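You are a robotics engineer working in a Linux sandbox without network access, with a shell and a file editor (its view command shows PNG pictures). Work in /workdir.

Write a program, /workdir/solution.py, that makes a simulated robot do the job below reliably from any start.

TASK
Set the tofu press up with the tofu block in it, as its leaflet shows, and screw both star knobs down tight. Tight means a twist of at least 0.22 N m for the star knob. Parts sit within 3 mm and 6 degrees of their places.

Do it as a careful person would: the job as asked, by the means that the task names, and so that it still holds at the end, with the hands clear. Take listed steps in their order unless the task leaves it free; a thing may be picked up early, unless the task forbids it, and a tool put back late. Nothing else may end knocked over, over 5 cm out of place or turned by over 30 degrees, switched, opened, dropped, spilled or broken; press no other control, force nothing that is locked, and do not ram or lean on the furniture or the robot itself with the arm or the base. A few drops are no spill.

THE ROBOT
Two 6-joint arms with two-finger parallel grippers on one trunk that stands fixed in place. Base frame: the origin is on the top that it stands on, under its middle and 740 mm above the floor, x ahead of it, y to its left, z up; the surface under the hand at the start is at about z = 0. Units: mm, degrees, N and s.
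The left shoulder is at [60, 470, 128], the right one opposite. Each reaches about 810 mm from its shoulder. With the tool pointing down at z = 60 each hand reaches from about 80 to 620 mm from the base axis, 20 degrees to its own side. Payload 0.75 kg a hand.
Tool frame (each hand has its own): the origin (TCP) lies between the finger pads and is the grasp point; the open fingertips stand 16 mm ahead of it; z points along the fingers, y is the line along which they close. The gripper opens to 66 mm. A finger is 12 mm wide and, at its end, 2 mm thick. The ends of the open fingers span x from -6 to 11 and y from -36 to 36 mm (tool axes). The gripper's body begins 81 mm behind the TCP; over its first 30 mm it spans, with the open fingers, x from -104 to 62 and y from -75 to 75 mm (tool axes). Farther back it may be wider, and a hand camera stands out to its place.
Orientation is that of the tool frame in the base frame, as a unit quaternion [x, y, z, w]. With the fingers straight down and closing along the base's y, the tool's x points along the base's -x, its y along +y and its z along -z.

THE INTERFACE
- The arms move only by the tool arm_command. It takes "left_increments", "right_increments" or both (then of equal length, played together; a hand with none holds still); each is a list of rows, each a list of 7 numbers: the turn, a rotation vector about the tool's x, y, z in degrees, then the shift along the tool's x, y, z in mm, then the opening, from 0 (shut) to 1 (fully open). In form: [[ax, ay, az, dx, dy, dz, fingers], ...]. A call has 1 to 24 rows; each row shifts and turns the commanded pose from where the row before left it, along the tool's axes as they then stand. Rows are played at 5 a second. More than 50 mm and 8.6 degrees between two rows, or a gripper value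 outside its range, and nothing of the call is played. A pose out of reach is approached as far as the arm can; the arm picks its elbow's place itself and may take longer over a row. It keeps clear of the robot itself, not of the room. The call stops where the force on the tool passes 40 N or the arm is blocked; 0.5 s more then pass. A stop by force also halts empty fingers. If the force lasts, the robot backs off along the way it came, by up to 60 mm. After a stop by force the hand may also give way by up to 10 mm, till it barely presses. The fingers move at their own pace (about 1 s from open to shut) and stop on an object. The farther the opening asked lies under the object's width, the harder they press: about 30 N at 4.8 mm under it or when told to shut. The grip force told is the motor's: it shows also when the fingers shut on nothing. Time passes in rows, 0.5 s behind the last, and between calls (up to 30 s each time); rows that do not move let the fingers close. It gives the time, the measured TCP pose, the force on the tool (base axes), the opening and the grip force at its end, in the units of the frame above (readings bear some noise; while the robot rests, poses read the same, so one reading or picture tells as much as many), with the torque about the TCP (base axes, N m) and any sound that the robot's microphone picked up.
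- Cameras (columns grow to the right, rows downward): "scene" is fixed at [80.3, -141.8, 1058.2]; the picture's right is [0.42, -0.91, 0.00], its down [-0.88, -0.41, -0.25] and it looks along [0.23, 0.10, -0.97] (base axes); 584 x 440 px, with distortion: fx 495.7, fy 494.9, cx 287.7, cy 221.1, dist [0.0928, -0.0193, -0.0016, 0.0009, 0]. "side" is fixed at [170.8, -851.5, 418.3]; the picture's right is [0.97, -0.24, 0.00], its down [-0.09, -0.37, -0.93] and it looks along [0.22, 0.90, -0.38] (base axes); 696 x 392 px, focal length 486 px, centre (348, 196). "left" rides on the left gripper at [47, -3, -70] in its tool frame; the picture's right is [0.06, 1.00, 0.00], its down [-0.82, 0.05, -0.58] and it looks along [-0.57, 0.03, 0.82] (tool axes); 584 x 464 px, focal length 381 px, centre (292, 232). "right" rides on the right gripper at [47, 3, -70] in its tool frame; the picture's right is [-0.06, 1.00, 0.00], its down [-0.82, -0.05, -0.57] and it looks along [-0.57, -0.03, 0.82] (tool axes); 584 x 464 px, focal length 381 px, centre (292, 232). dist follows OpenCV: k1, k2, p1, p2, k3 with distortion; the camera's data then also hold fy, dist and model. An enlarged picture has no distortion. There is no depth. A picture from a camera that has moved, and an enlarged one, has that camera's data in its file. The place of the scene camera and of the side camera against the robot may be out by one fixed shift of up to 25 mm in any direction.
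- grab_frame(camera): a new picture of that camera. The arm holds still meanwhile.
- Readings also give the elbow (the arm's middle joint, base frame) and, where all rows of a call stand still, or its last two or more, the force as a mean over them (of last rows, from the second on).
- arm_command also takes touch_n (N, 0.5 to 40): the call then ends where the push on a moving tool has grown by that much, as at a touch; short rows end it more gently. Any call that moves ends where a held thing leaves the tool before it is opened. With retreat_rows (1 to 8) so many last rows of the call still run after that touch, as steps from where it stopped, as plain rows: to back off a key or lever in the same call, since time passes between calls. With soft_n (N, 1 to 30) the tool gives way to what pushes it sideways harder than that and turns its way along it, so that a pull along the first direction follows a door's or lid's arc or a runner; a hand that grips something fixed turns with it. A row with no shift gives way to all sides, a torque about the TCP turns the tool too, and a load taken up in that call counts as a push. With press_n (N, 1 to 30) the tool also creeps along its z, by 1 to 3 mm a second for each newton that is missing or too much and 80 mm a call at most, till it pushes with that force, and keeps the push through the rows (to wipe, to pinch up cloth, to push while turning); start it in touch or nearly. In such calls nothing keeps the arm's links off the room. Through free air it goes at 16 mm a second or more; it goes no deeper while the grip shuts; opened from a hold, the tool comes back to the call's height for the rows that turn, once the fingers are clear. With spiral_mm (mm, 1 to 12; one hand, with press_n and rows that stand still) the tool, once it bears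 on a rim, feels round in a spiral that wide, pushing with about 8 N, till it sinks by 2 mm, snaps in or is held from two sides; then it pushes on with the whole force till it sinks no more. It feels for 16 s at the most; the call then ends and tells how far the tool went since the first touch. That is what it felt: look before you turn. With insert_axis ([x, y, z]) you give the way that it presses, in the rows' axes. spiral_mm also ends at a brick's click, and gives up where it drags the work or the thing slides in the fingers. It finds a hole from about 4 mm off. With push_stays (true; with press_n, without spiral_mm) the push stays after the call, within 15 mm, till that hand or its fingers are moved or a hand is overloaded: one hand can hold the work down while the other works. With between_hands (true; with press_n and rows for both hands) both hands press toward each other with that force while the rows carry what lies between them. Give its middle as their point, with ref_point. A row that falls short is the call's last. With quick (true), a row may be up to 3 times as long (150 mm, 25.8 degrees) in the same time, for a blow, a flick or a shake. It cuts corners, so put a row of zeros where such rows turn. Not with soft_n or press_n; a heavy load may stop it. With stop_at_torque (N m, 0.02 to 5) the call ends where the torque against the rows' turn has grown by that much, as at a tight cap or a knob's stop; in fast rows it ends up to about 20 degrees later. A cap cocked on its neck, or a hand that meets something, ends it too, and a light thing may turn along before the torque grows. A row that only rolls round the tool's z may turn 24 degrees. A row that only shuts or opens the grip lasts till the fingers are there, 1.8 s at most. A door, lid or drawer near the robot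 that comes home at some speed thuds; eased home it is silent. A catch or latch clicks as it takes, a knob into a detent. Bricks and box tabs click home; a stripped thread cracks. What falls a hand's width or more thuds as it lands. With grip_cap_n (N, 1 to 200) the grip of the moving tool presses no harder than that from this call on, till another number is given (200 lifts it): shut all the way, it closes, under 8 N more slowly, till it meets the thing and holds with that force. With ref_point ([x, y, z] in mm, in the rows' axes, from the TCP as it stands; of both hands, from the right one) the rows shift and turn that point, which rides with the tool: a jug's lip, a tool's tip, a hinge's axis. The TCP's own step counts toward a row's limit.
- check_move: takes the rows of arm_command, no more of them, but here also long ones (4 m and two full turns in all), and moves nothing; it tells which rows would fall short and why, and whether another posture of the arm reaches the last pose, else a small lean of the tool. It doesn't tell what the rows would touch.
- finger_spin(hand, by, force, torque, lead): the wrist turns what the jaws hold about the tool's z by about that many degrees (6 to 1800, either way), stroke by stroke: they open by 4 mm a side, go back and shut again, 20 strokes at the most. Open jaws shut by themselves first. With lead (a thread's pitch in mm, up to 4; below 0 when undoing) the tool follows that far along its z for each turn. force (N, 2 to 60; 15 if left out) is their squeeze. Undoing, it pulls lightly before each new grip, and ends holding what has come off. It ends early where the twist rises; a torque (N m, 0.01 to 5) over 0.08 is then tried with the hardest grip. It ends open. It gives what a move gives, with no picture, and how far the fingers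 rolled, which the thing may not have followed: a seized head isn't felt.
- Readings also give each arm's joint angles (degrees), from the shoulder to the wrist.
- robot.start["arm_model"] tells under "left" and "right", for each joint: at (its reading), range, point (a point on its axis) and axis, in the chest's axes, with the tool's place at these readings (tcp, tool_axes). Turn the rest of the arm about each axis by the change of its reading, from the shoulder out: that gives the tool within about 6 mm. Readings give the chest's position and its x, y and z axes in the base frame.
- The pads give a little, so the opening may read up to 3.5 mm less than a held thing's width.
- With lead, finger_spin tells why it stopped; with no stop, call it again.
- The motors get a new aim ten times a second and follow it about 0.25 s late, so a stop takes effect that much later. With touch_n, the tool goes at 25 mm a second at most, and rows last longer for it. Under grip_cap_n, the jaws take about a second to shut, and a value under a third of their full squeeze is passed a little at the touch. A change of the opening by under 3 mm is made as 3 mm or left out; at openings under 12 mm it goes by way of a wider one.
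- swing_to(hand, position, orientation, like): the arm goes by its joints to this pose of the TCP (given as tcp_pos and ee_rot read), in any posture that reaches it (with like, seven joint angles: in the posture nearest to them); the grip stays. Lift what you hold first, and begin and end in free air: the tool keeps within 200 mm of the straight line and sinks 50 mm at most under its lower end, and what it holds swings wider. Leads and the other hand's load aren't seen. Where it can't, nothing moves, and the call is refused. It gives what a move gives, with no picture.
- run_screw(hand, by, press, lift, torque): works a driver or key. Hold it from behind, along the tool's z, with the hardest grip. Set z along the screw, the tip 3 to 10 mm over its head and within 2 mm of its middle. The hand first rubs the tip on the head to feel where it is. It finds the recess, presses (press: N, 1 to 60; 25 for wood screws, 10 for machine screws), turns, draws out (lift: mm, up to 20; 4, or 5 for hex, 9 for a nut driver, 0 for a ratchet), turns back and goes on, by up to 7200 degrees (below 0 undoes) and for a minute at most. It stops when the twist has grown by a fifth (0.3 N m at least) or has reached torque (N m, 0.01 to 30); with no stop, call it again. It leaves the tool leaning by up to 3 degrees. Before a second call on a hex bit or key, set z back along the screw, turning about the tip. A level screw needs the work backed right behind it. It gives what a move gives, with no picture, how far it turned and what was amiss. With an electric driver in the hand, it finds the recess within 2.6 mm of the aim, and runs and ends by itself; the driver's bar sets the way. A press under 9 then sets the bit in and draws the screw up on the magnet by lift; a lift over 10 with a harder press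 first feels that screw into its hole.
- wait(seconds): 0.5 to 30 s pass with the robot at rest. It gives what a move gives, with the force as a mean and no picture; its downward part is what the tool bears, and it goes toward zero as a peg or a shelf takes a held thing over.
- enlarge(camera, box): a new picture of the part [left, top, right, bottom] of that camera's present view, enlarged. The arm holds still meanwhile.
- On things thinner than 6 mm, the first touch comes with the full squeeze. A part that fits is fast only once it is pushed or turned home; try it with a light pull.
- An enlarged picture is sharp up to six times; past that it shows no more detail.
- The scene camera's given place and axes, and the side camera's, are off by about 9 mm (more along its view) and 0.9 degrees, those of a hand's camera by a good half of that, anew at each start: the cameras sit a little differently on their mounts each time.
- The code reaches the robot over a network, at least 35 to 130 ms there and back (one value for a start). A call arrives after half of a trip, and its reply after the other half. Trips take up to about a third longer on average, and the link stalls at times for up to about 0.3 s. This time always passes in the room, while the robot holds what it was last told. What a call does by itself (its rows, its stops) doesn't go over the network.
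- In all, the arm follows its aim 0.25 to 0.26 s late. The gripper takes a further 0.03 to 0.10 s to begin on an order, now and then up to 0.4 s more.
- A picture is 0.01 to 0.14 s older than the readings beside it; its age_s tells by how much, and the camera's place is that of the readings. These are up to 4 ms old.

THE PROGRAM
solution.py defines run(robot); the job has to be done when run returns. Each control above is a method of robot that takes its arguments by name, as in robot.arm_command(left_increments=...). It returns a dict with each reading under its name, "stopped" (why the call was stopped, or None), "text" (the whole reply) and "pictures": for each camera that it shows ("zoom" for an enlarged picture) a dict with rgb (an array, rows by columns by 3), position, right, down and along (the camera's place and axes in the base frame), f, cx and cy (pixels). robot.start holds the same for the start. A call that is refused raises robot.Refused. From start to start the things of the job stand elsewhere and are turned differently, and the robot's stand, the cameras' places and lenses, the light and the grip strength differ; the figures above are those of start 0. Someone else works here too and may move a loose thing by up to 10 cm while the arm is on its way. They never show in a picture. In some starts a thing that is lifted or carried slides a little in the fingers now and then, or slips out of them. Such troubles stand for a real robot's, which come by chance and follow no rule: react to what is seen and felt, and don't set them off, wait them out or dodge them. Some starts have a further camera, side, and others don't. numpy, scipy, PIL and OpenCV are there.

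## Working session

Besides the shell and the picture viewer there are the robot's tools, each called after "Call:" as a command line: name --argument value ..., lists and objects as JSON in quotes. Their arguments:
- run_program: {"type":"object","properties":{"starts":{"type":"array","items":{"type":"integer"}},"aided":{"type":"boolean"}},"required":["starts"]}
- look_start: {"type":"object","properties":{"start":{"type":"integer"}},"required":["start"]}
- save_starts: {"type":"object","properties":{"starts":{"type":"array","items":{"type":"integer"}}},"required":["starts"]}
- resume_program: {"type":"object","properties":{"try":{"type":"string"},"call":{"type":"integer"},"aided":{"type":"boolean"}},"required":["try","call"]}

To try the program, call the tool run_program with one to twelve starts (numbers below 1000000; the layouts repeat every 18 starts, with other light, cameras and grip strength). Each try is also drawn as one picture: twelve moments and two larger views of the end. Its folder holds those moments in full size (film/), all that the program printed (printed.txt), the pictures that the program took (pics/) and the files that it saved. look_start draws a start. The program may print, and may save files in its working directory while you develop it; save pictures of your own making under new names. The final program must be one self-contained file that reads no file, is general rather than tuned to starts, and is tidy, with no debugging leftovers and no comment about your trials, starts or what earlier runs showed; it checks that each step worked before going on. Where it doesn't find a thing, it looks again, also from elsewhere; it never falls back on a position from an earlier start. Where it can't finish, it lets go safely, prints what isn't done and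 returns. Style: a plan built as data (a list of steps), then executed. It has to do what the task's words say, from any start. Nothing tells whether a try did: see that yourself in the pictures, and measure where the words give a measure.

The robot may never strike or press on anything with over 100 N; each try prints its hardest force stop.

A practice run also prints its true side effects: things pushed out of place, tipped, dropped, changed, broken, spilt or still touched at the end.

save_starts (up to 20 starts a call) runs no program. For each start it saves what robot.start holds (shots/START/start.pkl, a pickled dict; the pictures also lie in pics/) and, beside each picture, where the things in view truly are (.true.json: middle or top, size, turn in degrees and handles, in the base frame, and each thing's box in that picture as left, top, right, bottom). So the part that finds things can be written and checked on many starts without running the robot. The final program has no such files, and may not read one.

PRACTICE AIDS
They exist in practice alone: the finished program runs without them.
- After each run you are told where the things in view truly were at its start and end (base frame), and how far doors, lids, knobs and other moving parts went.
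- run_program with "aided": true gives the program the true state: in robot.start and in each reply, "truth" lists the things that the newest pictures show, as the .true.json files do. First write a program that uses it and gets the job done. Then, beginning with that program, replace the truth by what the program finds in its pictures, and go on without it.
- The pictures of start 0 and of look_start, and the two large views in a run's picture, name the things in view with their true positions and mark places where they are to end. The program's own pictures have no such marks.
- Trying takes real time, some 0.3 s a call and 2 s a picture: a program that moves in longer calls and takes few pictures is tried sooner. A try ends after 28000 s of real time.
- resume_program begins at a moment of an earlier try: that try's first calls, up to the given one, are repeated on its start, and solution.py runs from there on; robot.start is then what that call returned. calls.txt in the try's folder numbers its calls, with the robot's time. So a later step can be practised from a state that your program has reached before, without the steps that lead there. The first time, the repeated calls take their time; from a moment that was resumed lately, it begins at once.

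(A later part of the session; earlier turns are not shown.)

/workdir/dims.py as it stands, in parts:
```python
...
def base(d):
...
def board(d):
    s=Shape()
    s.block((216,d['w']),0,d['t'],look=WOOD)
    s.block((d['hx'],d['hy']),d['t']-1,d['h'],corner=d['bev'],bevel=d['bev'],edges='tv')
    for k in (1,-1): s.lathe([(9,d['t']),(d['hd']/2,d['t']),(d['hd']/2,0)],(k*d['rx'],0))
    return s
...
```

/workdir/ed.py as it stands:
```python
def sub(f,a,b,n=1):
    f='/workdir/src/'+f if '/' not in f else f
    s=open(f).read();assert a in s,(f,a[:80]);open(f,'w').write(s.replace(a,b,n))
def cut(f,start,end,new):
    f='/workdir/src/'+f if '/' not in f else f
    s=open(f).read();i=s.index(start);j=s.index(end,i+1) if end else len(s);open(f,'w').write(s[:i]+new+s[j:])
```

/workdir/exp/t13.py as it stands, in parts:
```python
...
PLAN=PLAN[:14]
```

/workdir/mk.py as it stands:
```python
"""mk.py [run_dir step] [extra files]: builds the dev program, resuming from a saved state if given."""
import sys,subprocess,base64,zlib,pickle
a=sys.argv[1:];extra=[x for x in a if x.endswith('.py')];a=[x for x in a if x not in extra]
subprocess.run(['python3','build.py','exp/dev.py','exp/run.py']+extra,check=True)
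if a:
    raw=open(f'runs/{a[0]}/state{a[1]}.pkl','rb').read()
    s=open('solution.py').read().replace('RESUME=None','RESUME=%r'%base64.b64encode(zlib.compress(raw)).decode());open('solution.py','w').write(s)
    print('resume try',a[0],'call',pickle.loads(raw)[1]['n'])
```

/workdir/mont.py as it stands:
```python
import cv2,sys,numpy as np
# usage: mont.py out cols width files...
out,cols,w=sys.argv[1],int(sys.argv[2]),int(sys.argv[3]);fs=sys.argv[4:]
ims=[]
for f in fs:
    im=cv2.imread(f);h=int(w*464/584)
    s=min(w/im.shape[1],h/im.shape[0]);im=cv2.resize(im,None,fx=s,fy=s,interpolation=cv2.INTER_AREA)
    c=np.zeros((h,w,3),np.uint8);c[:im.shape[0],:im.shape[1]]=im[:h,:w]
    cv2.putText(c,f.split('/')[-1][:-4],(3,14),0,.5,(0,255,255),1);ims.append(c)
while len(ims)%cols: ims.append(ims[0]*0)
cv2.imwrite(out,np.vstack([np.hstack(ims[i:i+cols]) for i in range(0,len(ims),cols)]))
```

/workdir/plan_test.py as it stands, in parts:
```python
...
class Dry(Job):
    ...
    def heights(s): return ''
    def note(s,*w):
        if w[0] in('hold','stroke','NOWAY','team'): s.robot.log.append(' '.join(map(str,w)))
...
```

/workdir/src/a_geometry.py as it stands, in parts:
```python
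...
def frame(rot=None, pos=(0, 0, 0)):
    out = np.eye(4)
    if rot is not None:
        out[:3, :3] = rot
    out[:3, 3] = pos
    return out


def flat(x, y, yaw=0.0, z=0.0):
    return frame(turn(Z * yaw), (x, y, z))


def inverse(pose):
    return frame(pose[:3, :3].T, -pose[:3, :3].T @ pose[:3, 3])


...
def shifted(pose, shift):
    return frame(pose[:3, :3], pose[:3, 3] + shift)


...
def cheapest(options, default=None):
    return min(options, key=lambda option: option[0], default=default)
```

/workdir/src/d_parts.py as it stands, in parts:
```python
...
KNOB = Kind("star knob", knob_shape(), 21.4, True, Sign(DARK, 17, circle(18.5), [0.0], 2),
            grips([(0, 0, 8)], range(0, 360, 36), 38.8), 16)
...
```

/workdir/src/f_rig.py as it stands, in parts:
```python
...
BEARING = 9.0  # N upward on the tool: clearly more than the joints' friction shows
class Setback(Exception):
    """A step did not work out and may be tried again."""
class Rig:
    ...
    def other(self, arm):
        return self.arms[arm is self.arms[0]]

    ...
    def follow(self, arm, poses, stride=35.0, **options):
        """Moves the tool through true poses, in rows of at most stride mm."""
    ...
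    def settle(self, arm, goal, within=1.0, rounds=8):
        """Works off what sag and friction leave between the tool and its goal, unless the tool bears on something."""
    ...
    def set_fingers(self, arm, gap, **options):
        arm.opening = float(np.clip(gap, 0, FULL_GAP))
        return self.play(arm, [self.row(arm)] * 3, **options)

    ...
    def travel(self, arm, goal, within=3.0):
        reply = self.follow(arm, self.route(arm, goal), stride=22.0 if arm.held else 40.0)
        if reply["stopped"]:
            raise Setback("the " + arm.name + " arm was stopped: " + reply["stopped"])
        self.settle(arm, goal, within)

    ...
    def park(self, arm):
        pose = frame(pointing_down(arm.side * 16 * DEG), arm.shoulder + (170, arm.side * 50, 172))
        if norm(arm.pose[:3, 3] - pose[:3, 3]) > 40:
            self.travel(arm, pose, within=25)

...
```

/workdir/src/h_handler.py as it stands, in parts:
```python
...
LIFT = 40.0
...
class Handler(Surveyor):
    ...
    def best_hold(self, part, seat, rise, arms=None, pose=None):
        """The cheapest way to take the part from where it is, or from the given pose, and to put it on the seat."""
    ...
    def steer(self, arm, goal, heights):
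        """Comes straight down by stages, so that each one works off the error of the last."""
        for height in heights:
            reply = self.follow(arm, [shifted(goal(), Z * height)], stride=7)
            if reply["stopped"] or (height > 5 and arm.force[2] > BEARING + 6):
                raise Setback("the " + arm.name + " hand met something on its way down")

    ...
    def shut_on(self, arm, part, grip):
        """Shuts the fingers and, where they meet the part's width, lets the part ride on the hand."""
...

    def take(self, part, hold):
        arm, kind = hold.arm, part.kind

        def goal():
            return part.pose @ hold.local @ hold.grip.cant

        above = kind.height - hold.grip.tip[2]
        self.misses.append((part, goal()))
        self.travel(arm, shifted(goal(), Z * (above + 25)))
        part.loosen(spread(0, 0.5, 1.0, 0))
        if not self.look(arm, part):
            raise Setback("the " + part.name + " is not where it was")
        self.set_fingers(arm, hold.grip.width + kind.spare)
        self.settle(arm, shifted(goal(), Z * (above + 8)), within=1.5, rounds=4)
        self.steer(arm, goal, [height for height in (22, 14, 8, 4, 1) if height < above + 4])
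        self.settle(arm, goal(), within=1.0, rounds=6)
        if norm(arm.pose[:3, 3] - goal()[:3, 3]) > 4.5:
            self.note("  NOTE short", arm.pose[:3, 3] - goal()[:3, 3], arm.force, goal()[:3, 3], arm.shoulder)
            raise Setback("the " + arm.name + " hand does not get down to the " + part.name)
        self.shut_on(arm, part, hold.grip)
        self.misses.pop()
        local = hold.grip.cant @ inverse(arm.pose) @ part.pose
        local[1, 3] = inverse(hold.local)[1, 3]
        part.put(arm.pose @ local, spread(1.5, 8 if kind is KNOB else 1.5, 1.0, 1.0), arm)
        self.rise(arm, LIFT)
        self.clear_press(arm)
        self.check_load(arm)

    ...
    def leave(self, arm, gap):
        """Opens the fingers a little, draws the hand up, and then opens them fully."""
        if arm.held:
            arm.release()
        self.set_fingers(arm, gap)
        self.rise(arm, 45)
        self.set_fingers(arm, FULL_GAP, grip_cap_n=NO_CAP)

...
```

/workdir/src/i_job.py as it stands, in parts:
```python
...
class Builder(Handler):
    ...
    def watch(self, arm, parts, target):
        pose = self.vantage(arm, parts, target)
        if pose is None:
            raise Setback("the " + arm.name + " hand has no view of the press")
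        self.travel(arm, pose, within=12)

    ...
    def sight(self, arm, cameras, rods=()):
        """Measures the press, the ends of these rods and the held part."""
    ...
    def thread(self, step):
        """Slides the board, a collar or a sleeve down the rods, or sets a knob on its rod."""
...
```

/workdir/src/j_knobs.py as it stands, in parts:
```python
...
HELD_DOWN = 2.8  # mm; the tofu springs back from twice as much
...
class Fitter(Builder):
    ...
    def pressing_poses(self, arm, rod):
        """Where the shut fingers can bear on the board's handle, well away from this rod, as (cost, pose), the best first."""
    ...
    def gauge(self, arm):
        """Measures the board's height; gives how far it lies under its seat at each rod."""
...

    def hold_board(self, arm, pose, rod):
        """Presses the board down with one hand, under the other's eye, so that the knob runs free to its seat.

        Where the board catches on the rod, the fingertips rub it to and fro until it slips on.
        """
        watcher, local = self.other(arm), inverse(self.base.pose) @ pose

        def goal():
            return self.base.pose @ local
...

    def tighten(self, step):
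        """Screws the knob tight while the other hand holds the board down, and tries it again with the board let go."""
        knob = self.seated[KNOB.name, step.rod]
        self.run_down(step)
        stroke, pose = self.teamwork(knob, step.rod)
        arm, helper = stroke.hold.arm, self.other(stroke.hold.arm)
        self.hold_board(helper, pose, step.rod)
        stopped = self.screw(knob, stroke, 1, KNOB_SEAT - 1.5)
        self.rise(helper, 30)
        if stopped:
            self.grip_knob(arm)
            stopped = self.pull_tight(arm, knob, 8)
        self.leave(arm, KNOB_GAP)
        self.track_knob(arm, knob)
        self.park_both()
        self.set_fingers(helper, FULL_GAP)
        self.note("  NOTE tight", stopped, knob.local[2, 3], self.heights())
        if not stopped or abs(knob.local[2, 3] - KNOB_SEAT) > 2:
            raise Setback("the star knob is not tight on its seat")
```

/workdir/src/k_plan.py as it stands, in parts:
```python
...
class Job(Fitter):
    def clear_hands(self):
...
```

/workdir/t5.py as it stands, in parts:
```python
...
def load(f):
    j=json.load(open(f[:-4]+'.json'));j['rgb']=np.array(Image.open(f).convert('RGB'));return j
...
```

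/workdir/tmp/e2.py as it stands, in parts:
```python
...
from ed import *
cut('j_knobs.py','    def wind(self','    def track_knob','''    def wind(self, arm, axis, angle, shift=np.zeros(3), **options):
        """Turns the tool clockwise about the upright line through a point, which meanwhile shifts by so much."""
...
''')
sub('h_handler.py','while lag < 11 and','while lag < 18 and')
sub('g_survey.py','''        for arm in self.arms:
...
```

```bash
cd /workdir && grep -n "== \|CONFIRM\|NOTE press\|slid\|Setback" runs/059_start64/fits.txt | sed 's/np.float64(\(-\?[0-9]*\.[0-9]\)[0-9e-]*)/\1/g; s/  */ /g' | cut -c1-170 | sed -n 8,60p; ./mv 059_start64 851 900 190 | tail -22; ls runs/059_start64 | grep -v fit | head -40
```

```text
143:# == 4 put the pressing board on the rods call 224 cpu 19
222:# slid [0.52 1.5 0.02 0.24] [-1.6 -5.6 1. ]
227:# CONFIRM pressing board 2 [0.71 0.2 0.1 0.04] [ 0.24 -0.51]
228:# == 5 put a steel collar on the first rod call 350 cpu 23
265:# slid [1. 1.96 0. 0.1 ] [ 0.2 -0.2 1.5]
268:# CONFIRM steel collar True [0.31 0.45 0. 0.16] [-0.01 -0.19]
269:# == 6 put a steel collar on the second rod call 408 cpu 26
298:# slid [0.2 1.9 0. 0.2] [ 0.1 -0.7 2.6]
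301:# CONFIRM steel collar True [0.24 0.03 0. 0.53] [-0.39 0.37]
302:# == 7 put a spacer sleeve on the first rod call 456 cpu 28
332:# slid [1. 0.11 0. 0.33] [-2.4 2.6 12.9]
335:# CONFIRM spacer sleeve True [0.78 0.73 0. 0.23] [ 0.34 -0.59]
336:# == 8 put a spacer sleeve on the second rod call 511 cpu 31
366:# slid [ 0.4 -1.19 0. 0.07] [1.2 0.4 1. ]
369:# CONFIRM spacer sleeve True [0.53 0.24 0. 0.26] [0.21 0.15]
370:# == 9 put a star knob on the first rod call 562 cpu 34
398:# slid [ 0.56 -0.82 0. 1.03] [-1.3 3.4 9. ]
401:# CONFIRM star knob True [ 0.04 -1.07 0. 0.32] [-0.05 -0.49]
402:# == 10 run the first knob down to its sleeve call 610 cpu 38
449:# == 11 put a star knob on the second rod call 705 cpu 42
479:# slid [ 0.43 -0.95 0. 0.19] [-0.1 -3.6 8.8]
482:# CONFIRM star knob True [ 0.27 -1. 0. 0.44] [-0.34 0.12]
483:# == 12 run the second knob down to its sleeve call 753 cpu 44
529:# == 13 screw the first knob tight call 851 cpu 50
558:# NOTE press {1: -0.2, -1: 11.5} [ 3.18 0.45 -8. ] [-0.6 0.7 8.5] boa61 sle84 sle96 kno121 kno121
597:# == 14 screw the second knob tight call 949 cpu 57
620:# NOTE press {1: 4.4, -1: 5.1} [-1.35 -1.05 -8.42] [ 0. -1.1 2.6] boa68 sle90 sle90 kno120 kno121
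647:# == 15 take the hands away call 1021 cpu 64
864 r 2 d [0. -0. -1.5] -> [209.7 -25.5 115.3] F [-0.2 0.9 0.4] gap 0.0 | gri224,10,43 blo222,11,53 boa224,12,91
866 r 2 d [0. -0. -1.5] -> [209.9 -25.2 113.9] F [0. 0.7 1.6] gap 0.0 | gri224,10,43 blo222,10,52 boa224,11,90
868 r 2 d [0. -0. -1.5] -> [210.1 -24.6 113.1] F [-1.3 -0.8 2.6] gap 0.0 | gri224,10,43 blo222,10,52 boa224,11,90
870 r 2 d [0. -0. -1.5] -> [210.3 -24.5 112.2] F [-0.6 -0.8 3.1] gap 0.0 | gri224,10,43 blo222,11,51 boa224,11,89
872 r 2 d [0. -0. -1.5] -> [210.3 -24.2 111.3] F [0.1 0.4 4.5] gap 0.0 | gri224,10,43 blo222,11,51 boa224,11,88
874 r 2 d [0. -0. -1.5] -> [210.5 -23.8 110.3] F [0. 0.2 4.1] gap 0.0 | gri224,10,43 blo222,11,50 boa224,11,88
876 r 2 d [0. -0. -1.5] -> [210.5 -23.8 109.9] F [-0.6 0.2 5.5] gap 0.0 | gri224,10,43 blo222,11,50 boa224,11,87
878 r 2 d [0. -0. -1.5] -> [210.7 -23.5 109.4] F [0.3 -0.4 5.4] gap 0.0 | gri224,10,43 blo222,11,50 boa224,11,87
880 r 2 d [0. -0. -1.5] -> [211.2 -23.2 108.8] F [-0.1 0.9 6.8] gap 0.0 | gri224,10,43 blo222,11,49 boa224,11,86
882 r 2 d [0. -0. -1.5] -> [211.3 -22.6 108.2] F [-1.1 -0.2 7.8] gap 0.0 | gri224,10,43 blo222,11,49 boa224,11,86
884 r 2 d [0. -0. -1.5] -> [211.6 -22.9 107.5] F [-0.6 0.7 8.5] gap 0.0 | gri224,10,43 blo222,11,48 boa224,11,86
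886 l 24 d [74.7 66. -8.4] -> [236.2 95.9 206.4] F [-1.8 2.7 -2.2] gap 66.1 | gri224,10,43 blo222,11,48 boa224,10,85
887 l 1 d [0.2 -0.2 -25.2] -> [238.4 94.5 186.] F [0.4 -0.6 2.4] gap 66.1 | gri224,10,43 blo222,11,48 boa224,10,85
888 l 1 d [0.4 2. -4.5] -> [238. 95.8 180.3] F [0.2 -0.4 1.] gap 66.1 | gri224,10,43 blo223,11,48 boa224,10,85
891 l 3 d [0. 0. 0.] -> [238.5 95.8 179.4] F [-0.3 -1.6 1.3] gap 56.0 | gri224,10,43 blo223,11,47 boa224,10,84
892 l 2 d [1. 0.6 -12.8] -> [238.9 97. 167.9] F [-0.5 -1.2 2.1] gap 56.0 | gri224,10,43 blo223,11,47 boa224,10,84
893 l 2 d [0.7 -0.6 -11.2] -> [239.5 95.7 157.] F [0.1 0.2 2.7] gap 56.0 | gri224,10,43 blo223,11,47 boa224,10,84
894 l 2 d [0.1 0.7 -7.3] -> [240.2 97.1 150.] F [-0.5 0.2 1.3] gap 56.0 | gri224,10,43 blo223,11,47 boa224,10,84
897 l 1 d [-0.1 -0.9 -2.9] -> [241.3 96. 146.4] F [0.7 -0.5 1.7] gap 56.0 | gri224,10,43 blo223,11,47 boa224,10,84
898 l 1 d [-0.8 0.2 0.5] -> [240.7 96.8 145.] F [1. -1.4 1.9] gap 56.0 | gri224,10,43 blo223,11,47 boa224,10,84
899 l 1 d [-0.4 -0.4 1.4] -> [240.1 97. 144.8] F [-0.6 1.2 -0.6] gap 56.0 | gri224,10,43 blo223,11,47 boa224,10,84
900 l 1 d [-0. -0.5 1.6] -> [240.3 97.1 144.8] F [0.4 0. -0.1] gap 56.0 | gri224,10,43 blo223,11,47 boa224,10,84
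calls.txt
end.json
film
film.png
moves.txt
pics
printed.txt
solution.py
state0.pkl
state1.pkl
state10.pkl
state11.pkl
state12.pkl
state13.pkl
state14.pkl
state15.pkl
state2.pkl
state3.pkl
state4.pkl
state5.pkl
state6.pkl
state7.pkl
state8.pkl
state9.pkl
```

```bash
cd /workdir && python3 - <<'E'
import json
t=json.load(open('runs/060_start64/end.json'));t=t['things'] if isinstance(t,dict) else t
for x in t: print({k:v for k,v in x.items() if k not in('box',)})
E
sed 's/ *$//' runs/060_start64/printed.txt | tail -5 | cut -c1-300
```

```text
{'name': 'press base', 'centre': [223.0, 11.0, 66.0], 'size': [224.0, 140.0, 133.0], 'yaw': 77.0, 'tilt': 0, 'foot_top_z': [0.0, 133.0]}
{'name': 'drip pan', 'centre': [222.0, 11.0, 31.0], 'size': [140.0, 104.0, 22.0], 'yaw': 76.0, 'tilt': 0, 'foot_top_z': [20.0, 42.0]}
{'name': 'draining grid', 'centre': [224.0, 10.0, 43.0], 'size': [128.0, 88.0, 38.0], 'yaw': 77.0, 'tilt': 0, 'foot_top_z': [24.0, 62.0]}
{'name': 'tofu block', 'centre': [223.0, 11.0, 53.0], 'size': [98.0, 56.0, 42.0], 'yaw': 77.0, 'tilt': 0, 'foot_top_z': [32.0, 74.0]}
{'name': 'pressing board', 'centre': [224.0, 12.0, 91.0], 'size': [216.0, 80.0, 34.0], 'yaw': 77.0, 'tilt': 0, 'foot_top_z': [73.0, 109.0]}
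{'name': 'steel collar', 'centre': [202.0, -76.0, 91.0], 'size': [30.0, 29.0, 8.0], 'yaw': 96.0, 'tilt': 0, 'foot_top_z': [87.0, 96.0]}
{'name': 'spacer sleeve', 'centre': [202.0, -76.0, 107.0], 'size': [20.0, 19.0, 24.0], 'yaw': 64.0, 'tilt': 0, 'foot_top_z': [95.0, 119.0]}
{'name': 'steel collar', 'centre': [244.0, 99.0, 92.0], 'size': [30.0, 29.0, 8.0], 'yaw': 133.0, 'tilt': 0, 'foot_top_z': [88.0, 97.0]}
{'name': 'spacer sleeve', 'centre': [244.0, 100.0, 108.0], 'size': [20.0, 19.0, 24.0], 'yaw': 25.0, 'tilt': 0, 'foot_top_z': [96.0, 121.0]}
{'name': 'star knob', 'centre': [243.0, 99.0, 132.0], 'size': [38.0, 37.0, 21.0], 'yaw': 150.0, 'tilt': 0, 'foot_top_z': [121.0, 142.0]}
{'name': 'star knob', 'centre': [202.0, -76.0, 132.0], 'size': [38.0, 37.0, 21.0], 'yaw': -138.0, 'tilt': 0, 'foot_top_z': [121.0, 142.0]}
{'name': 'tofu dish', 'centre': [269.0, 453.0, 5.0], 'size': [125.0, 115.0, 9.0], 'yaw': -120.0, 'tilt': 0, 'foot_top_z': [0.0, 9.0]}
{'name': 'juice glass', 'centre': [297.0, -790.0, 43.0], 'size': [58.0, 58.0, 85.0], 'yaw': -90.0, 'tilt': 0, 'foot_top_z': [0.0, 85.0]}
{'name': 'salt pot', 'centre': [207.0, -790.0, 21.0], 'size': [32.0, 32.0, 42.0], 'yaw': -90.0, 'tilt': 0, 'foot_top_z': [0.0, 42.0]}
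  NOTE press {1: np.float64(-0.07530892568257741), -1: np.float64(8.226079299817968)} [ 5.48 -0.59 -6.07] [0.1 0.7 3.9] [0.04 0.15] boa64 sle87 sle96 kno121 kno121
  NOTE press {1: np.float64(-0.05082559454550495), -1: np.float64(8.01893108682842)} [ 2.61 -0.39 -5.98] [ 0.1 -2.2  4. ] [0.01 0.16] boa65 sle87 sle96 kno121 kno121
Setback: the board catches on a rod
GAVE UP
```

```bash
cd /workdir && cp -r src old/src_060 && cat ed.py && python3 - <<'E'
from ed import *
cut('j_knobs.py','    def hold_board(self, arm, pose, rod):','    def tighten(self, step):','''    def hold_board(self, arm, pose, rod, lead):
        """Presses the board down with one hand, under the other's eye; says whether it gave way at this rod.

        It has caught there once its other end leads by so many mm.
        """
        watcher, local = self.other(arm), inverse(self.base.pose) @ pose

        def goal():
            return self.base.pose @ local

        self.park(watcher)
        self.set_fingers(arm, 0)
        self.travel(arm, shifted(goal(), Z * LIFT))
        self.sight(arm, [arm])
        self.watch(watcher, [self.board, self.base], self.board.pose[:3, 3])
        self.gauge(watcher)
        self.steer(arm, goal, (20, 10, 5))
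        self.settle(arm, shifted(goal(), Z * 3), rounds=5)
        for _ in range(30):
            sink = self.gauge(watcher)
            self.note("  NOTE press", np.array(list(sink.values())), arm.pose[:3, 3] - goal()[:3, 3], arm.force, (inverse(self.base.pose) @ self.board.pose @ flat(0, 0))[:2, 3], self.heights())
            if sink[rod] > HELD_DOWN or sink[-rod] > max(sink[rod], 0) + lead or arm.force[2] > BEARING + 3:
                break
            self.follow(arm, [shifted(arm.pose, -Z * 1.5)])
        return sink[rod] > HELD_DOWN / 2

    def free_board(self, rod):
        """Presses the board down near the rod on which it has caught."""
        self.clear_hands()
        _, arm, pose = cheapest((cost, arm, pose) for arm in self.arms for cost, pose in itertools.islice(self.pressing_poses(arm, -rod), 1))
        self.hold_board(arm, pose, rod, 7)

''')
sub('j_knobs.py','''        self.hold_board(helper, pose, step.rod)
''','''        if not self.hold_board(helper, pose, step.rod, 3):
            self.free_board(step.rod)
            raise Setback("the board catches on a rod")
''')
E
cat > exp/t13b.py <<'E'
ATTEMPTS=2;PLAN=PLAN[:14]
E
python3 mk.py 059_start64 13 exp/t13b.py
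```

```text
def sub(f,a,b,n=1):
    f='/workdir/src/'+f if '/' not in f else f
    s=open(f).read();assert a in s,(f,a[:80]);open(f,'w').write(s.replace(a,b,n))
def cut(f,start,end,new):
    f='/workdir/src/'+f if '/' not in f else f
    s=open(f).read();i=s.index(start);j=s.index(end,i+1) if end else len(s);open(f,'w').write(s[:i]+new+s[j:])
resume try 059_start64 call 851
```

Call:
resume_program --try "059_start64" --call 851 --aided true

```text
start 64: the program ran to its end; ended at 1235 s after 133 calls; force stops 0; side effects: none; picture: runs/061_start64/film.png
truly, at the start (base frame, mm): press base middle [223.0, 10.0, 66.0], turned 76.0 degrees; drip pan middle [277.0, 260.0, 11.0], turned 179.0 degrees; draining grid middle [74.0, 250.0, 19.0], turned 145.0 degrees; tofu block middle [269.0, 453.0, 25.0], turned -120.0 degrees; pressing board middle [399.0, -330.0, 17.0], turned -12.0 degrees; steel collar middle [199.0, -269.0, 4.0], turned 71.0 degrees; spacer sleeve middle [168.0, -316.0, 12.0], turned 62.0 degrees; steel collar middle [33.0, -185.0, 4.0], turned -155.0 degrees; spacer sleeve middle [88.0, -115.0, 12.0], turned 42.0 degrees; star knob middle [355.0, -88.0, 11.0], turned 87.0 degrees; star knob middle [206.0, -454.0, 11.0], turned 139.0 degrees; tofu dish middle [269.0, 453.0, 5.0], turned -120.0 degrees
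truly, at the end (base frame, mm): press base middle [223.0, 11.0, 66.0], turned 77.0 degrees; drip pan middle [222.0, 11.0, 31.0], turned 76.0 degrees; draining grid middle [224.0, 10.0, 43.0], turned 77.0 degrees; tofu block middle [222.0, 11.0, 53.0], turned 77.0 degrees; pressing board middle [224.0, 11.0, 91.0], turned 77.0 degrees; steel collar middle [202.0, -76.0, 92.0], turned 96.0 degrees; spacer sleeve middle [202.0, -76.0, 108.0], turned 66.0 degrees; steel collar middle [244.0, 99.0, 92.0], turned 133.0 degrees; spacer sleeve middle [244.0, 100.0, 108.0], turned 25.0 degrees; star knob middle [243.0, 99.0, 132.0], turned 150.0 degrees; star knob middle [202.0, -76.0, 132.0], turned -138.0 degrees; tofu dish middle [269.0, 453.0, 5.0], turned -120.0 degrees; juice glass middle [297.0, -790.0, 43.0], turned -90.0 degrees; salt pot middle [207.0, -790.0, 21.0], turned -90.0 degrees
truly, parts that move: light switch rocker turns from -7 (shut) to 7 (open) degrees: 7 at the start, 7 to 7 on the way, 7 at the end
```

```bash
cd /workdir && ./kt 061_start64 150
```

```text
# == 13 screw the first knob tight call 852 cpu 1
press [-0.9 -0.43] [0.06 -1.04 1.12] [-0.8 -0.3 0.9] [0.19 -1.31] boa74 kno121 kno121
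press [-0.69 -0.31] [0.19 -0.83 1.21] [-1. 0.3 1.5] [-0.02 -1.39] boa74 kno121 kno121
press [-0.66 -0.36] [-0.24 -0.36 0.51] [-0.1 0.7 0.7] [-0.14 -1.47] boa74 kno121 kno121
press [-0.58 0.55] [-0.03 -0.63 -1.01] [0.6 0.1 1.9] [-0.27 -1.5] boa73 kno121 kno121
press [-0.46 1.91] [0.68 -0.46 -1.61] [-0.3 0.7 2.5] [-0.42 -1.45] boa72 kno121 kno121
press [-0.35 3.5] [0.68 -0.42 -2.62] [-1. 0.7 2.2] [-0.51 -1.57] boa70 kno121 kno121
press [-0.84 -0.33] [-0.6 -0.07 2.36] [0.8 -1. 2.2] [0.77 -1.01] boa74 kno121 kno121
press [-1.37 -0.26] [-0.98 -0.26 1.87] [0.5 -0.2 0.6] [0.96 -1.05] boa74 kno121 kno121
press [-0.93 0.05] [-1.06 -0.11 0.19] [-0.3 -0.8 1.] [1.12 -1.08] boa74 kno121 kno121
press [-0.81 1.23] [-1.25 -0.07 -1.5] [-0.3 0.7 2.3] [1.23 -1.19] boa72 kno121 kno121
press [-0.61 3.06] [-0.9 -0.68 -2.41] [0.2 -0.6 2.7] [1.34 -1.26] boa71 kno121 kno121
press [-0.57 4.44] [-0.9 -0.75 -2.91] [-0.5 0. 3.5] [1.45 -1.32] boa69 kno121 kno121
press [-0.5 6.19] [-1.1 -0.78 -3.31] [0. 0.3 5.2] [1.54 -1.34] boa67 kno121 kno121
press [-0.42 7.82] [-1.73 -1.02 -3.91] [0.5 -1.4 5.5] [1.64 -1.35] boa65 kno121 kno121
# Setback: the board catches on a rod
press [-0.88 -0.75] [0.29 -0.1 1.94] [-0.8 0.4 1.5] [0.5 -1.36] boa74 kno121 kno121
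press [-0.81 -0.68] [0.01 -0.54 0.31] [-0.7 0.3 1.3] [0.38 -1.3] boa74 kno121 kno121
press [-0.77 -0.02] [0.26 -0.49 -0.6] [0. 0. 2.3] [0.28 -1.24] boa73 kno121 kno121
press [-0.57 1.18] [0.08 -0.66 -1.21] [0.3 -0.3 1.8] [0.2 -1.19] boa72 kno121 kno121
press [-0.6 2.55] [0.45 -0.97 -2.01] [-0.8 1.2 2.6] [0.18 -1.12] boa70 kno121 kno121
press [-0.62 4.12] [0.67 -0.27 -2.82] [-0.2 0.5 3.7] [0.12 -1.05] boa69 kno121 kno121
press [-1.48 -0.69] [-0.28 -0.39 3.12] [0.6 -0.5 2.1] [0.68 -1.44] boa74 kno121 kno121
press [-1.46 -0.57] [-0.85 -0.11 1.35] [0.8 -0.7 2.2] [0.76 -1.3] boa74 kno121 kno121
press [-1.45 -0.52] [-0.93 0.07 0.07] [-0.1 0.6 2.] [0.84 -1.23] boa74 kno121 kno121
press [-1.3 -0.01] [-0.93 0.06 -1.91] [-0.2 0.4 2.6] [0.96 -1.15] boa73 kno121 kno121
press [-1.08 1.29] [-1.12 0.05 -2.31] [1.1 -0.5 2.2] [1. -1.08] boa72 kno121 kno121
press [-1.1 2.7] [-1.29 -0.24 -3.] [0.7 -1.5 4.] [1.19 -1.] boa70 kno121 kno121
press [-1.04 4.23] [-1.25 -0.59 -3.5] [0.4 -0.5 3.6] [1.25 -0.94] boa69 kno121 kno121
press [-0.91 6.09] [-1.3 -1.45 -4.11] [0.5 0.1 5.4] [1.26 -0.98] boa67 kno121 kno121
press [-0.91 7.18] [-1.83 -1.48 -4.71] [0.8 0.1 6.1] [1.09 -1.29] boa65 kno121 kno121
# Setback: the board catches on a rod
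```

```bash
cd /workdir && for r in runs/059* runs/055*; do echo -n "$(basename $r): "; grep -m1 "CONFIRM pressing" $r/fits.txt | sed 's/  */ /g' | cut -c24- | tr '\n' ' '; awk '/== 13/{f=1} f&&/fit.*board/{print $NF, $(NF-1), $(NF-2), $(NF-3), $(NF-4); exit}' $r/fits.txt | tr '\n' ' '; grep -m1 -o "boa[0-9]* sle" $r/fits.txt; done; sed -n 143,227p runs/059_start64/fits.txt | sed 's/  */ /g' | cut -c1-150 | grep -v "down\|drip" | tail -32
```

```text
059_start61: d 2 [ 0.5 -0.26 0.06 0.08] [0.06 0.06] 0 tilt 0.] 3. [-1. boa64 sle
059_start62: d 2 [0.96 0.05 0.26 0.1 ] [-1. -0.07] 0 tilt -1.] 1. [-3. boa73 sle
059_start63: d 2 [0.6 0.92 0.05 0.24] [ 1.02 -0.09] 0 tilt -1.] 3. [-1. boa93 sle
059_start64: d 2 [0.71 0.2 0.1 0.04] [ 0.24 -0.51] 0 tilt 1.] 1. [2. boa74 sle
059_start66: d 2 [ 0.65 -0.37 0.09 0.16] [ 0.42 -0.3 ] 0 tilt -1.] -3. [-0. boa69 sle
059_start67: d 2 [0.84 0.8 0.2 0.16] [-0.79 0.31] 0 tilt -1.] -2. [-1. boa74 sle
059_start70: d 2 [ 0.64 -0.55 0.31 0.08] [-0.47 0.56] 0 tilt 1.] 3. [0. boa74 sle
059_start71: d 2 [0.21 0.11 0.1 0.07] [-0.21 -0.06] 0 tilt 1.] 0. [4. boa68 sle
059_start74: d 2 [ 0.43 -0.12 0.25 0.17] [-0.14 -0.05] 0 tilt 0.] 5. [-0. boa75 sle
059_start78: d 2 [ 0.36 -0.43 0. 0.13] [0.4 0.28] 0 tilt 0.] -4. 1. boa72 sle
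055_start49: d 2 [0.75 0.32 0.11 0.06] [0.02 1.02] 0 tilt -0.] -2. [-3. boa74 sle
055_start50: d 2 [1.09 0.51 0.1 0.11] [-0.81 0.45] 0 tilt 0.] 1. [-0. boa73 sle
055_start51: d 2 [0.85 0.56 0.06 0.14] [ 0.42 -0.03] 0 tilt 1.] 7. [-6. boa69 sle
055_start52: 055_start53: d 2 [0.9 0.13 0.07 0.08] [ 0.66 -0.61] 0 tilt 1.] -0. 5. boa75 sle
055_start54: d 2 [0.27 0.73 0.17 0.07] [0.02 0.41] 0 tilt -0.] -5. [-2. boa72 sle
055_start55: d 2 [ 0.73 -0.19 0.03 0.16] [ 0.95 -0.54] 0 tilt 1.] 0. [-9. boa72 sle
055_start56: d 2 [0.51 0.31 0.13 0.33] [ 0.25 -0.16] 0 tilt 0.] 4. [1. boa72 sle
055_start57: d 2 [0.61 0.6 0.1 0.42] [ 0.76 -0.09] 0 tilt 0.] 2. [2. boa70 sle
055_start58: d 2 [0.19 0.71 0.04 0.23] [0.12 0.2 ] 0 tilt 1.] -4. 4. boa74 sle
055_start59: d 2 [0.9 0.1 0.13 0.17] [ 0.16 -0.94] 0 tilt 0.] 1. [-1. boa70 sle
055_start60: d 2 [ 0.63 -0.63 0.04 0.07] [ 0.73 -0.14] 0 tilt 1.] -5. 1. boa73 sle
fit112 left pressing board ok sh 0.85 n 246 sur 0.1 rot [-0.03 0.04 0.03] pos [0.1 0.18 0.3 ] TRUE-est [2. 1. 0.] tilt 1
fit113 right pressing board ok sh 0.96 n 111 sur 0.4 rot [ 0.03 -0.1 -0.02] pos [ 0.01 -0.04 -0.23] TRUE-est [2. 1. 1.] tilt 1
# load [ 0.76 0.02 32.61] 1.0 17.5
fit114 left base ok sh 0.82 n 142 sur 0.7 rot [ 0.01 -0.05 0.04] pos [0.36 0.41 0.32] TRUE-est [ 1. 0. -0.] tilt 0
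fit115 left pressing board ok sh 0.87 n 255 sur 0.9 rot [-0.84 0.17 0.03] pos [ 0.23 0.12 -0.19] TRUE-est [2. 0. 0.] tilt 0
fit116 right pressing board ok sh 0.94 n 120 sur 0.6 rot [-0.11 -0. -0.03] pos [0.05 0.29 0.22] TRUE-est [2. 0. 0.] tilt 0
# load [ 0.55 -0.02 32.77] 0.3 17.5
# NOTE home {1: np.float64(0.21385962450455082), -1: np.float64(-0.5263109177476226)} [ 0.15 -0.64] [-3.2 -8.1 3. ] boa74 sle0 sle0 kno0 kno0
fit117 left base ok sh 0.82 n 143 sur 2.1 rot [ 0.01 -0.05 0.02] pos [0.45 0.81 0.43] TRUE-est [ 1. -0. -1.] tilt 0
fit118 left pressing board ok sh 0.85 n 253 sur 0.7 rot [ 0.2 -0.03 -0.15] pos [ 0.32 0.9 -0.34] TRUE-est [ 2. -1. 1.] tilt 0
fit119 right pressing board ok sh 0.92 n 120 sur 2.9 rot [-0.21 0.02 0.11] pos [-0.14 -0.55 0.45] TRUE-est [2. 0. 0.] tilt 0
# load [ 0.32 -0.03 33.01] 0.4 17.5
fit120 left base ok sh 0.80 n 143 sur 1.4 rot [ 0.01 -0.05 0.01] pos [0.39 0.66 0.34] TRUE-est [ 1. -0. -0.] tilt 0
fit121 left pressing board ok sh 0.87 n 255 sur 1.7 rot [-0.99 0.2 0.04] pos [-0.66 -0.8 -0.19] TRUE-est [1. 1. 1.] tilt 0
fit122 right pressing board ok sh 0.92 n 116 sur 0.1 rot [-0.02 -0.05 0.02] pos [ 0.04 -0.08 0.08] TRUE-est [1. 0. 1.] tilt 0
# load [ 0.84 -0.02 32.86] 0.5 17.5
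# NOTE home {1: np.float64(0.9536497698353467), -1: np.float64(-0.4504932420213331)} [-0.47 0.92] [-0.1 0.2 -2.6] boa74 sle0 sle0 kno0 kno0
fit123 left base ok sh 0.82 n 146 sur 1.5 rot [ 0.01 -0.05 0.01] pos [0.38 0.68 0.37] TRUE-est [ 1. -0. -1.] tilt 0
fit124 left pressing board ok sh 0.82 n 245 sur 1.0 rot [ 0.15 -0.03 -0.05] pos [ 0.02 -0.14 1.21] TRUE-est [2. 1. 1.] tilt 1
fit125 right pressing board ok sh 0.95 n 111 sur 3.3 rot [ 0.06 -0.05 0.04] pos [-0.12 -0.55 -0.87] TRUE-est [2. 1. 2.] tilt 1
# load [ 1.78 0.01 32.46] 0.9 17.5
fit126 left base ok sh 0.79 n 140 sur 0.4 rot [ 0.02 -0.01 0.05] pos [0.2 0.12 0.17] TRUE-est [ 1. -0. -0.] tilt 0
fit127 left pressing board ok sh 0.88 n 255 sur 3.4 rot [-1.53 0.58 0.28] pos [ 0.19 -0.47 -0.38] TRUE-est [2. 1. 1.] tilt 1
fit128 right pressing board ok sh 0.96 n 116 sur 0.5 rot [ 0.03 -0.01 0.03] pos [0.06 0.15 0.34] TRUE-est [2. 1. 0.] tilt 1
# load [ 2.26 0.01 32.72] 1.4 17.5
# NOTE home {1: np.float64(0.2613927758581336), -1: np.float64(-3.8920649162812775)} [-0.45 -0.39] [ -4.7 -14.9 10.7] boa74 sle0 sle0 kno0 kno0
# slid [0.52 1.5 0.02 0.24] [-1.6 -5.6 1. ]
fit129 left base ok sh 0.81 n 156 sur 0.3 rot [ 0.01 -0.02 0.08] pos [0.29 0.15 0.22] TRUE-est [ 1. -0. -0.] tilt 0
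fit130 left pressing board ok sh 0.87 n 311 sur 0.5 rot [-0.07 -0.06 -0.02] pos [ 0.24 -0.5 -0.26] TRUE-est [2. 1. 1.] tilt 0
fit131 right base ok sh 0.73 n 175 sur 2.4 rot [-0. 0.13 0.13] pos [-2.15 0.48 -0.44] TRUE-est [ 3. -0. 0.] tilt 0
fit132 right pressing board ok sh 0.97 n 230 sur 2.9 rot [ 0.11 0.03 -0.06] pos [ 0.45 1.27 -0.19] TRUE-est [ 1. -1. 1.] tilt 0
# CONFIRM pressing board 2 [0.71 0.2 0.1 0.04] [ 0.24 -0.51]
```

```bash
cd /workdir && ls runs/059_start64/pics | sed -n '1,400p' | grep png | wc -l; grep -n "base" runs/059_start64/fits.txt | sed -n 18,34p | sed 's/  */ /g' | cut -c1-70; ls runs/059_start64/pics | head -5; python3 mont.py tmp/m.png 3 520 runs/059_start64/fit09[0-5].jpg
```

```text
200
71:fit046 right base ok sh 0.83 n 440 sur 5.8 rot [-0. -0.19 0.05] pos
72:fit047 left base ok sh 0.93 n 88 sur 3.0 rot [ 0.11 0.05 -0.01] pos
76:fit050 right base ok sh 0.83 n 443 sur 0.5 rot [ 0.03 -0.05 0.04] p
77:fit051 left base ok sh 0.94 n 49 sur 0.2 rot [-0.02 -0. 0.03] pos [
82:fit054 right base ok sh 0.83 n 467 sur 0.1 rot [-0.01 -0.03 0. ] po
84:fit056 left base ok sh 0.88 n 312 sur 0.5 rot [-0.02 -0.1 0.08] pos
94:fit061 right base ok sh 0.90 n 436 sur 1.9 rot [0.12 0.02 0.02] pos
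95:fit062 left base ok sh 0.86 n 124 sur 0.3 rot [ 0.03 0.04 -0.05] po
99:fit065 right base ok sh 0.90 n 433 sur 3.2 rot [-0.01 0. -0.01] pos
100:fit066 left base ok sh 0.89 n 127 sur 0.6 rot [0.06 0.03 0.02] pos
104:fit069 right base ok sh 0.90 n 436 sur 1.3 rot [-0.11 -0.01 0.07] 
105:fit070 left base ok sh 0.90 n 120 sur 0.4 rot [ 0.07 -0.06 -0.01] 
110:fit073 right base ok sh 0.91 n 437 sur 0.7 rot [0.01 0.03 0.02] po
112:fit075 left base ok sh 0.87 n 293 sur 1.0 rot [-0.1 -0.1 0. ] pos 
122:fit080 right base ok sh 0.93 n 394 sur 0.7 rot [ 0.03 -0.01 -0.03]
123:fit081 left base ok sh 0.97 n 75 sur 0.2 rot [-0.04 0.04 0.02] pos
127:fit084 right base ok sh 0.91 n 388 sur 5.3 rot [ 0.05 -0.01 0.08] 
000_left.json
000_left.png
000_right.json
000_right.png
000_scene.json
```

View /workdir/tmp/m.png

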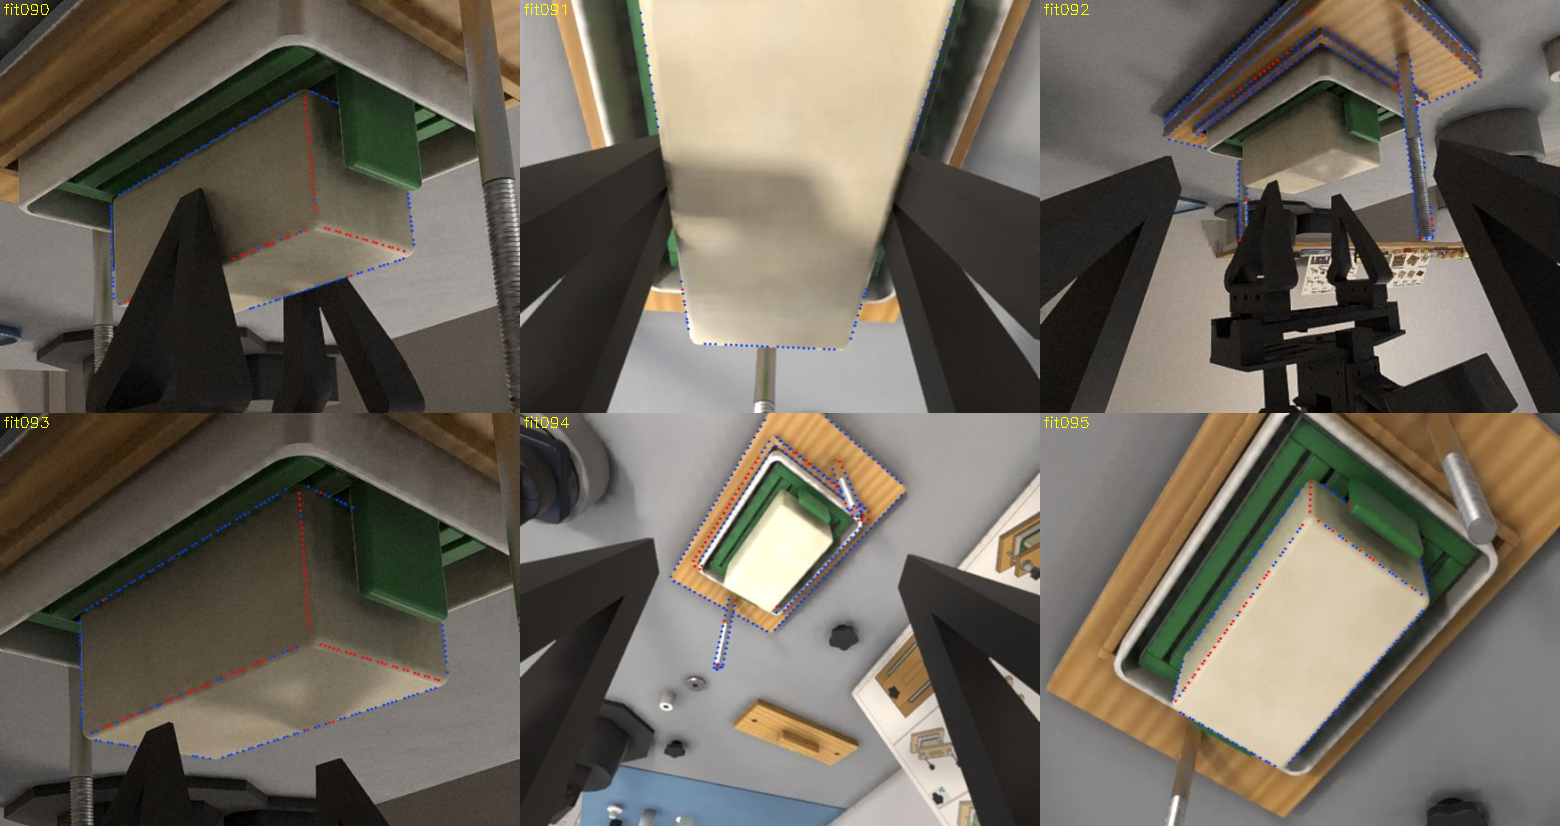

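```bash
cd /workdir && python3 - <<'E'
from ed import *
cut('j_knobs.py','    def hold_board(self, arm, pose, rod, lead):','        watcher, local =','''    def hold_board(self, arm, pose, rod):
        """Presses the board down with one hand, under the other's eye; says whether it gave way at this rod."""
''')
sub('j_knobs.py','max(sink[rod], 0) + lead or arm.force[2] > BEARING + 3','max(sink[rod], 0) + 3 or arm.force[2] > BEARING')
sub('j_knobs.py','step.rod, 3):\n            self.free_board(step.rod)','step.rod):\n            self.free_board()')
cut('j_knobs.py','    def free_board(self, rod):','    def tighten(self, step):','''    def free_board(self):
        """Nudges the board to and fro between loose fingers, so that it drops off the shoulder under a rod's thread."""
        self.clear_hands()
        hold = self.best_hold(self.board, self.board.pose, LIFT)
        if hold.arm:
            self.reach_for(self.board, hold)
            self.set_fingers(hold.arm, hold.grip.width + 4)
            middle = hold.arm.pose
            for aside in (5, -5, 5, -5, 0):
                self.follow(hold.arm, [middle @ frame(np.eye(3), Y * aside)], stride=3)
            self.leave(hold.arm, hold.grip.width + 12)

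''')
sub('h_handler.py','''    def take(self, part, hold):
        arm, kind = hold.arm, part.kind
''','''    def reach_for(self, part, hold):
        """Brings the open fingers round the part."""
        arm, kind = hold.arm, part.kind
''')
sub('h_handler.py','''        self.misses.append((part, goal()))
''','')
sub('h_handler.py','''        self.shut_on(arm, part, hold.grip)
        self.misses.pop()
''','''
    def take(self, part, hold):
        arm = hold.arm
        self.misses.append((part, part.pose @ hold.local @ hold.grip.cant))
        self.reach_for(part, hold)
        self.shut_on(arm, part, hold.grip)
        self.misses.pop()
''')
sub('h_handler.py','8 if kind is KNOB else 1.5','8 if part.kind is KNOB else 1.5')
E
cat src/a_geometry.py; python3 mk.py 059_start64 13 exp/t13b.py
```

```text
import contextlib
import functools
import itertools
from collections import namedtuple

import cv2
import numpy as np
from scipy.spatial import ConvexHull
from scipy.spatial.transform import Rotation

X, Y, Z = np.eye(3)
DEG = np.pi / 180


# ---------------------------------------------------------------- geometry

def unit(v):
    v = np.asarray(v, float)
    return v / np.maximum(np.linalg.norm(v, axis=-1, keepdims=True), 1e-9)


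def norm(v):
    return float(np.linalg.norm(v))


def turn(vector):
    """Rotation matrix of a rotation vector in radians."""
    return Rotation.from_rotvec(vector).as_matrix()


def turn_of(matrix):
    return Rotation.from_matrix(matrix).as_rotvec()


def frame(rot=None, pos=(0, 0, 0)):
    out = np.eye(4)
    if rot is not None:
        out[:3, :3] = rot
    out[:3, 3] = pos
    return out


def flat(x, y, yaw=0.0, z=0.0):
    return frame(turn(Z * yaw), (x, y, z))


def inverse(pose):
    return frame(pose[:3, :3].T, -pose[:3, :3].T @ pose[:3, 3])


def apply(pose, points):
    return np.asarray(points, float) @ pose[:3, :3].T + pose[:3, 3]


def moved(pose, step):
    """The pose turned about its own origin by step[:3] and shifted by step[3:], in world axes."""
    return frame(turn(step[:3]) @ pose[:3, :3], pose[:3, 3] + step[3:])


def step_between(start, end):
    return np.r_[turn_of(end[:3, :3] @ start[:3, :3].T), end[:3, 3] - start[:3, 3]]


def shifted(pose, shift):
    return frame(pose[:3, :3], pose[:3, 3] + shift)


def turned_about(pose, vector, point):
    rot = turn(vector)
    return frame(rot, point - rot @ point) @ pose


def lever(arm):
    """Carries a step (turn, shift) from one point of a rigid thing to the point that lies arm farther."""
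    out = np.eye(6)
    out[3:, :3] = np.cross(np.eye(3), arm).T
    return out


def yaw_of(pose):
    return float(np.arctan2(pose[1, 0], pose[0, 0]))


def tilt_of(pose):
    return float(np.arccos(np.clip(pose[2, 2], -1, 1)))


def wrap(angle, period=2 * np.pi):
    return (angle + period / 2) % period - period / 2


def heading(angle):
    return np.array([np.cos(angle), np.sin(angle), 0.0])


def bearing(start, end):
    return float(np.arctan2(end[1] - start[1], end[0] - start[0]))


def pointing_down(facing, lean=0.0):
    """Axes of a tool whose camera looks toward the heading facing, and whose fingers lean that way."""
    return turn(Z * facing) @ np.diag([-1.0, 1, -1]) @ turn(-Y * lean)


def spread(tilt, yaw, across, height):
    """Covariance of a pose from its standard deviations in degrees and mm."""
    return np.diag(np.square([tilt * DEG, tilt * DEG, yaw * DEG, across, across, height]) + 1e-12)




def cheapest(options, default=None):
    return min(options, key=lambda option: option[0], default=default)
resume try 059_start64 call 851
```

Call:
resume_program --try "059_start64" --call 851 --aided true

```text
start 64: the program ran to its end; ended at 1235 s after 134 calls; force stops 0; side effects: none; picture: runs/062_start64/film.png
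truly, at the start (base frame, mm): press base middle [223.0, 10.0, 66.0], turned 76.0 degrees; drip pan middle [277.0, 260.0, 11.0], turned 179.0 degrees; draining grid middle [74.0, 250.0, 19.0], turned 145.0 degrees; tofu block middle [269.0, 453.0, 25.0], turned -120.0 degrees; pressing board middle [399.0, -330.0, 17.0], turned -12.0 degrees; steel collar middle [199.0, -269.0, 4.0], turned 71.0 degrees; spacer sleeve middle [168.0, -316.0, 12.0], turned 62.0 degrees; steel collar middle [33.0, -185.0, 4.0], turned -155.0 degrees; spacer sleeve middle [88.0, -115.0, 12.0], turned 42.0 degrees; star knob middle [355.0, -88.0, 11.0], turned 87.0 degrees; star knob middle [206.0, -454.0, 11.0], turned 139.0 degrees; tofu dish middle [269.0, 453.0, 5.0], turned -120.0 degrees
truly, at the end (base frame, mm): press base middle [223.0, 11.0, 66.0], turned 77.0 degrees; drip pan middle [222.0, 11.0, 31.0], turned 76.0 degrees; draining grid middle [224.0, 10.0, 43.0], turned 77.0 degrees; tofu block middle [222.0, 11.0, 53.0], turned 77.0 degrees; pressing board middle [224.0, 12.0, 91.0], turned 77.0 degrees; steel collar middle [202.0, -76.0, 92.0], turned 96.0 degrees; spacer sleeve middle [202.0, -76.0, 108.0], turned 64.0 degrees; steel collar middle [244.0, 99.0, 92.0], turned 133.0 degrees; spacer sleeve middle [244.0, 99.0, 108.0], turned 25.0 degrees; star knob middle [243.0, 99.0, 132.0], turned 150.0 degrees; star knob middle [202.0, -76.0, 132.0], turned -138.0 degrees; tofu dish middle [269.0, 453.0, 5.0], turned -120.0 degrees; juice glass middle [297.0, -790.0, 43.0], turned -90.0 degrees; salt pot middle [207.0, -790.0, 21.0], turned -90.0 degrees
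```

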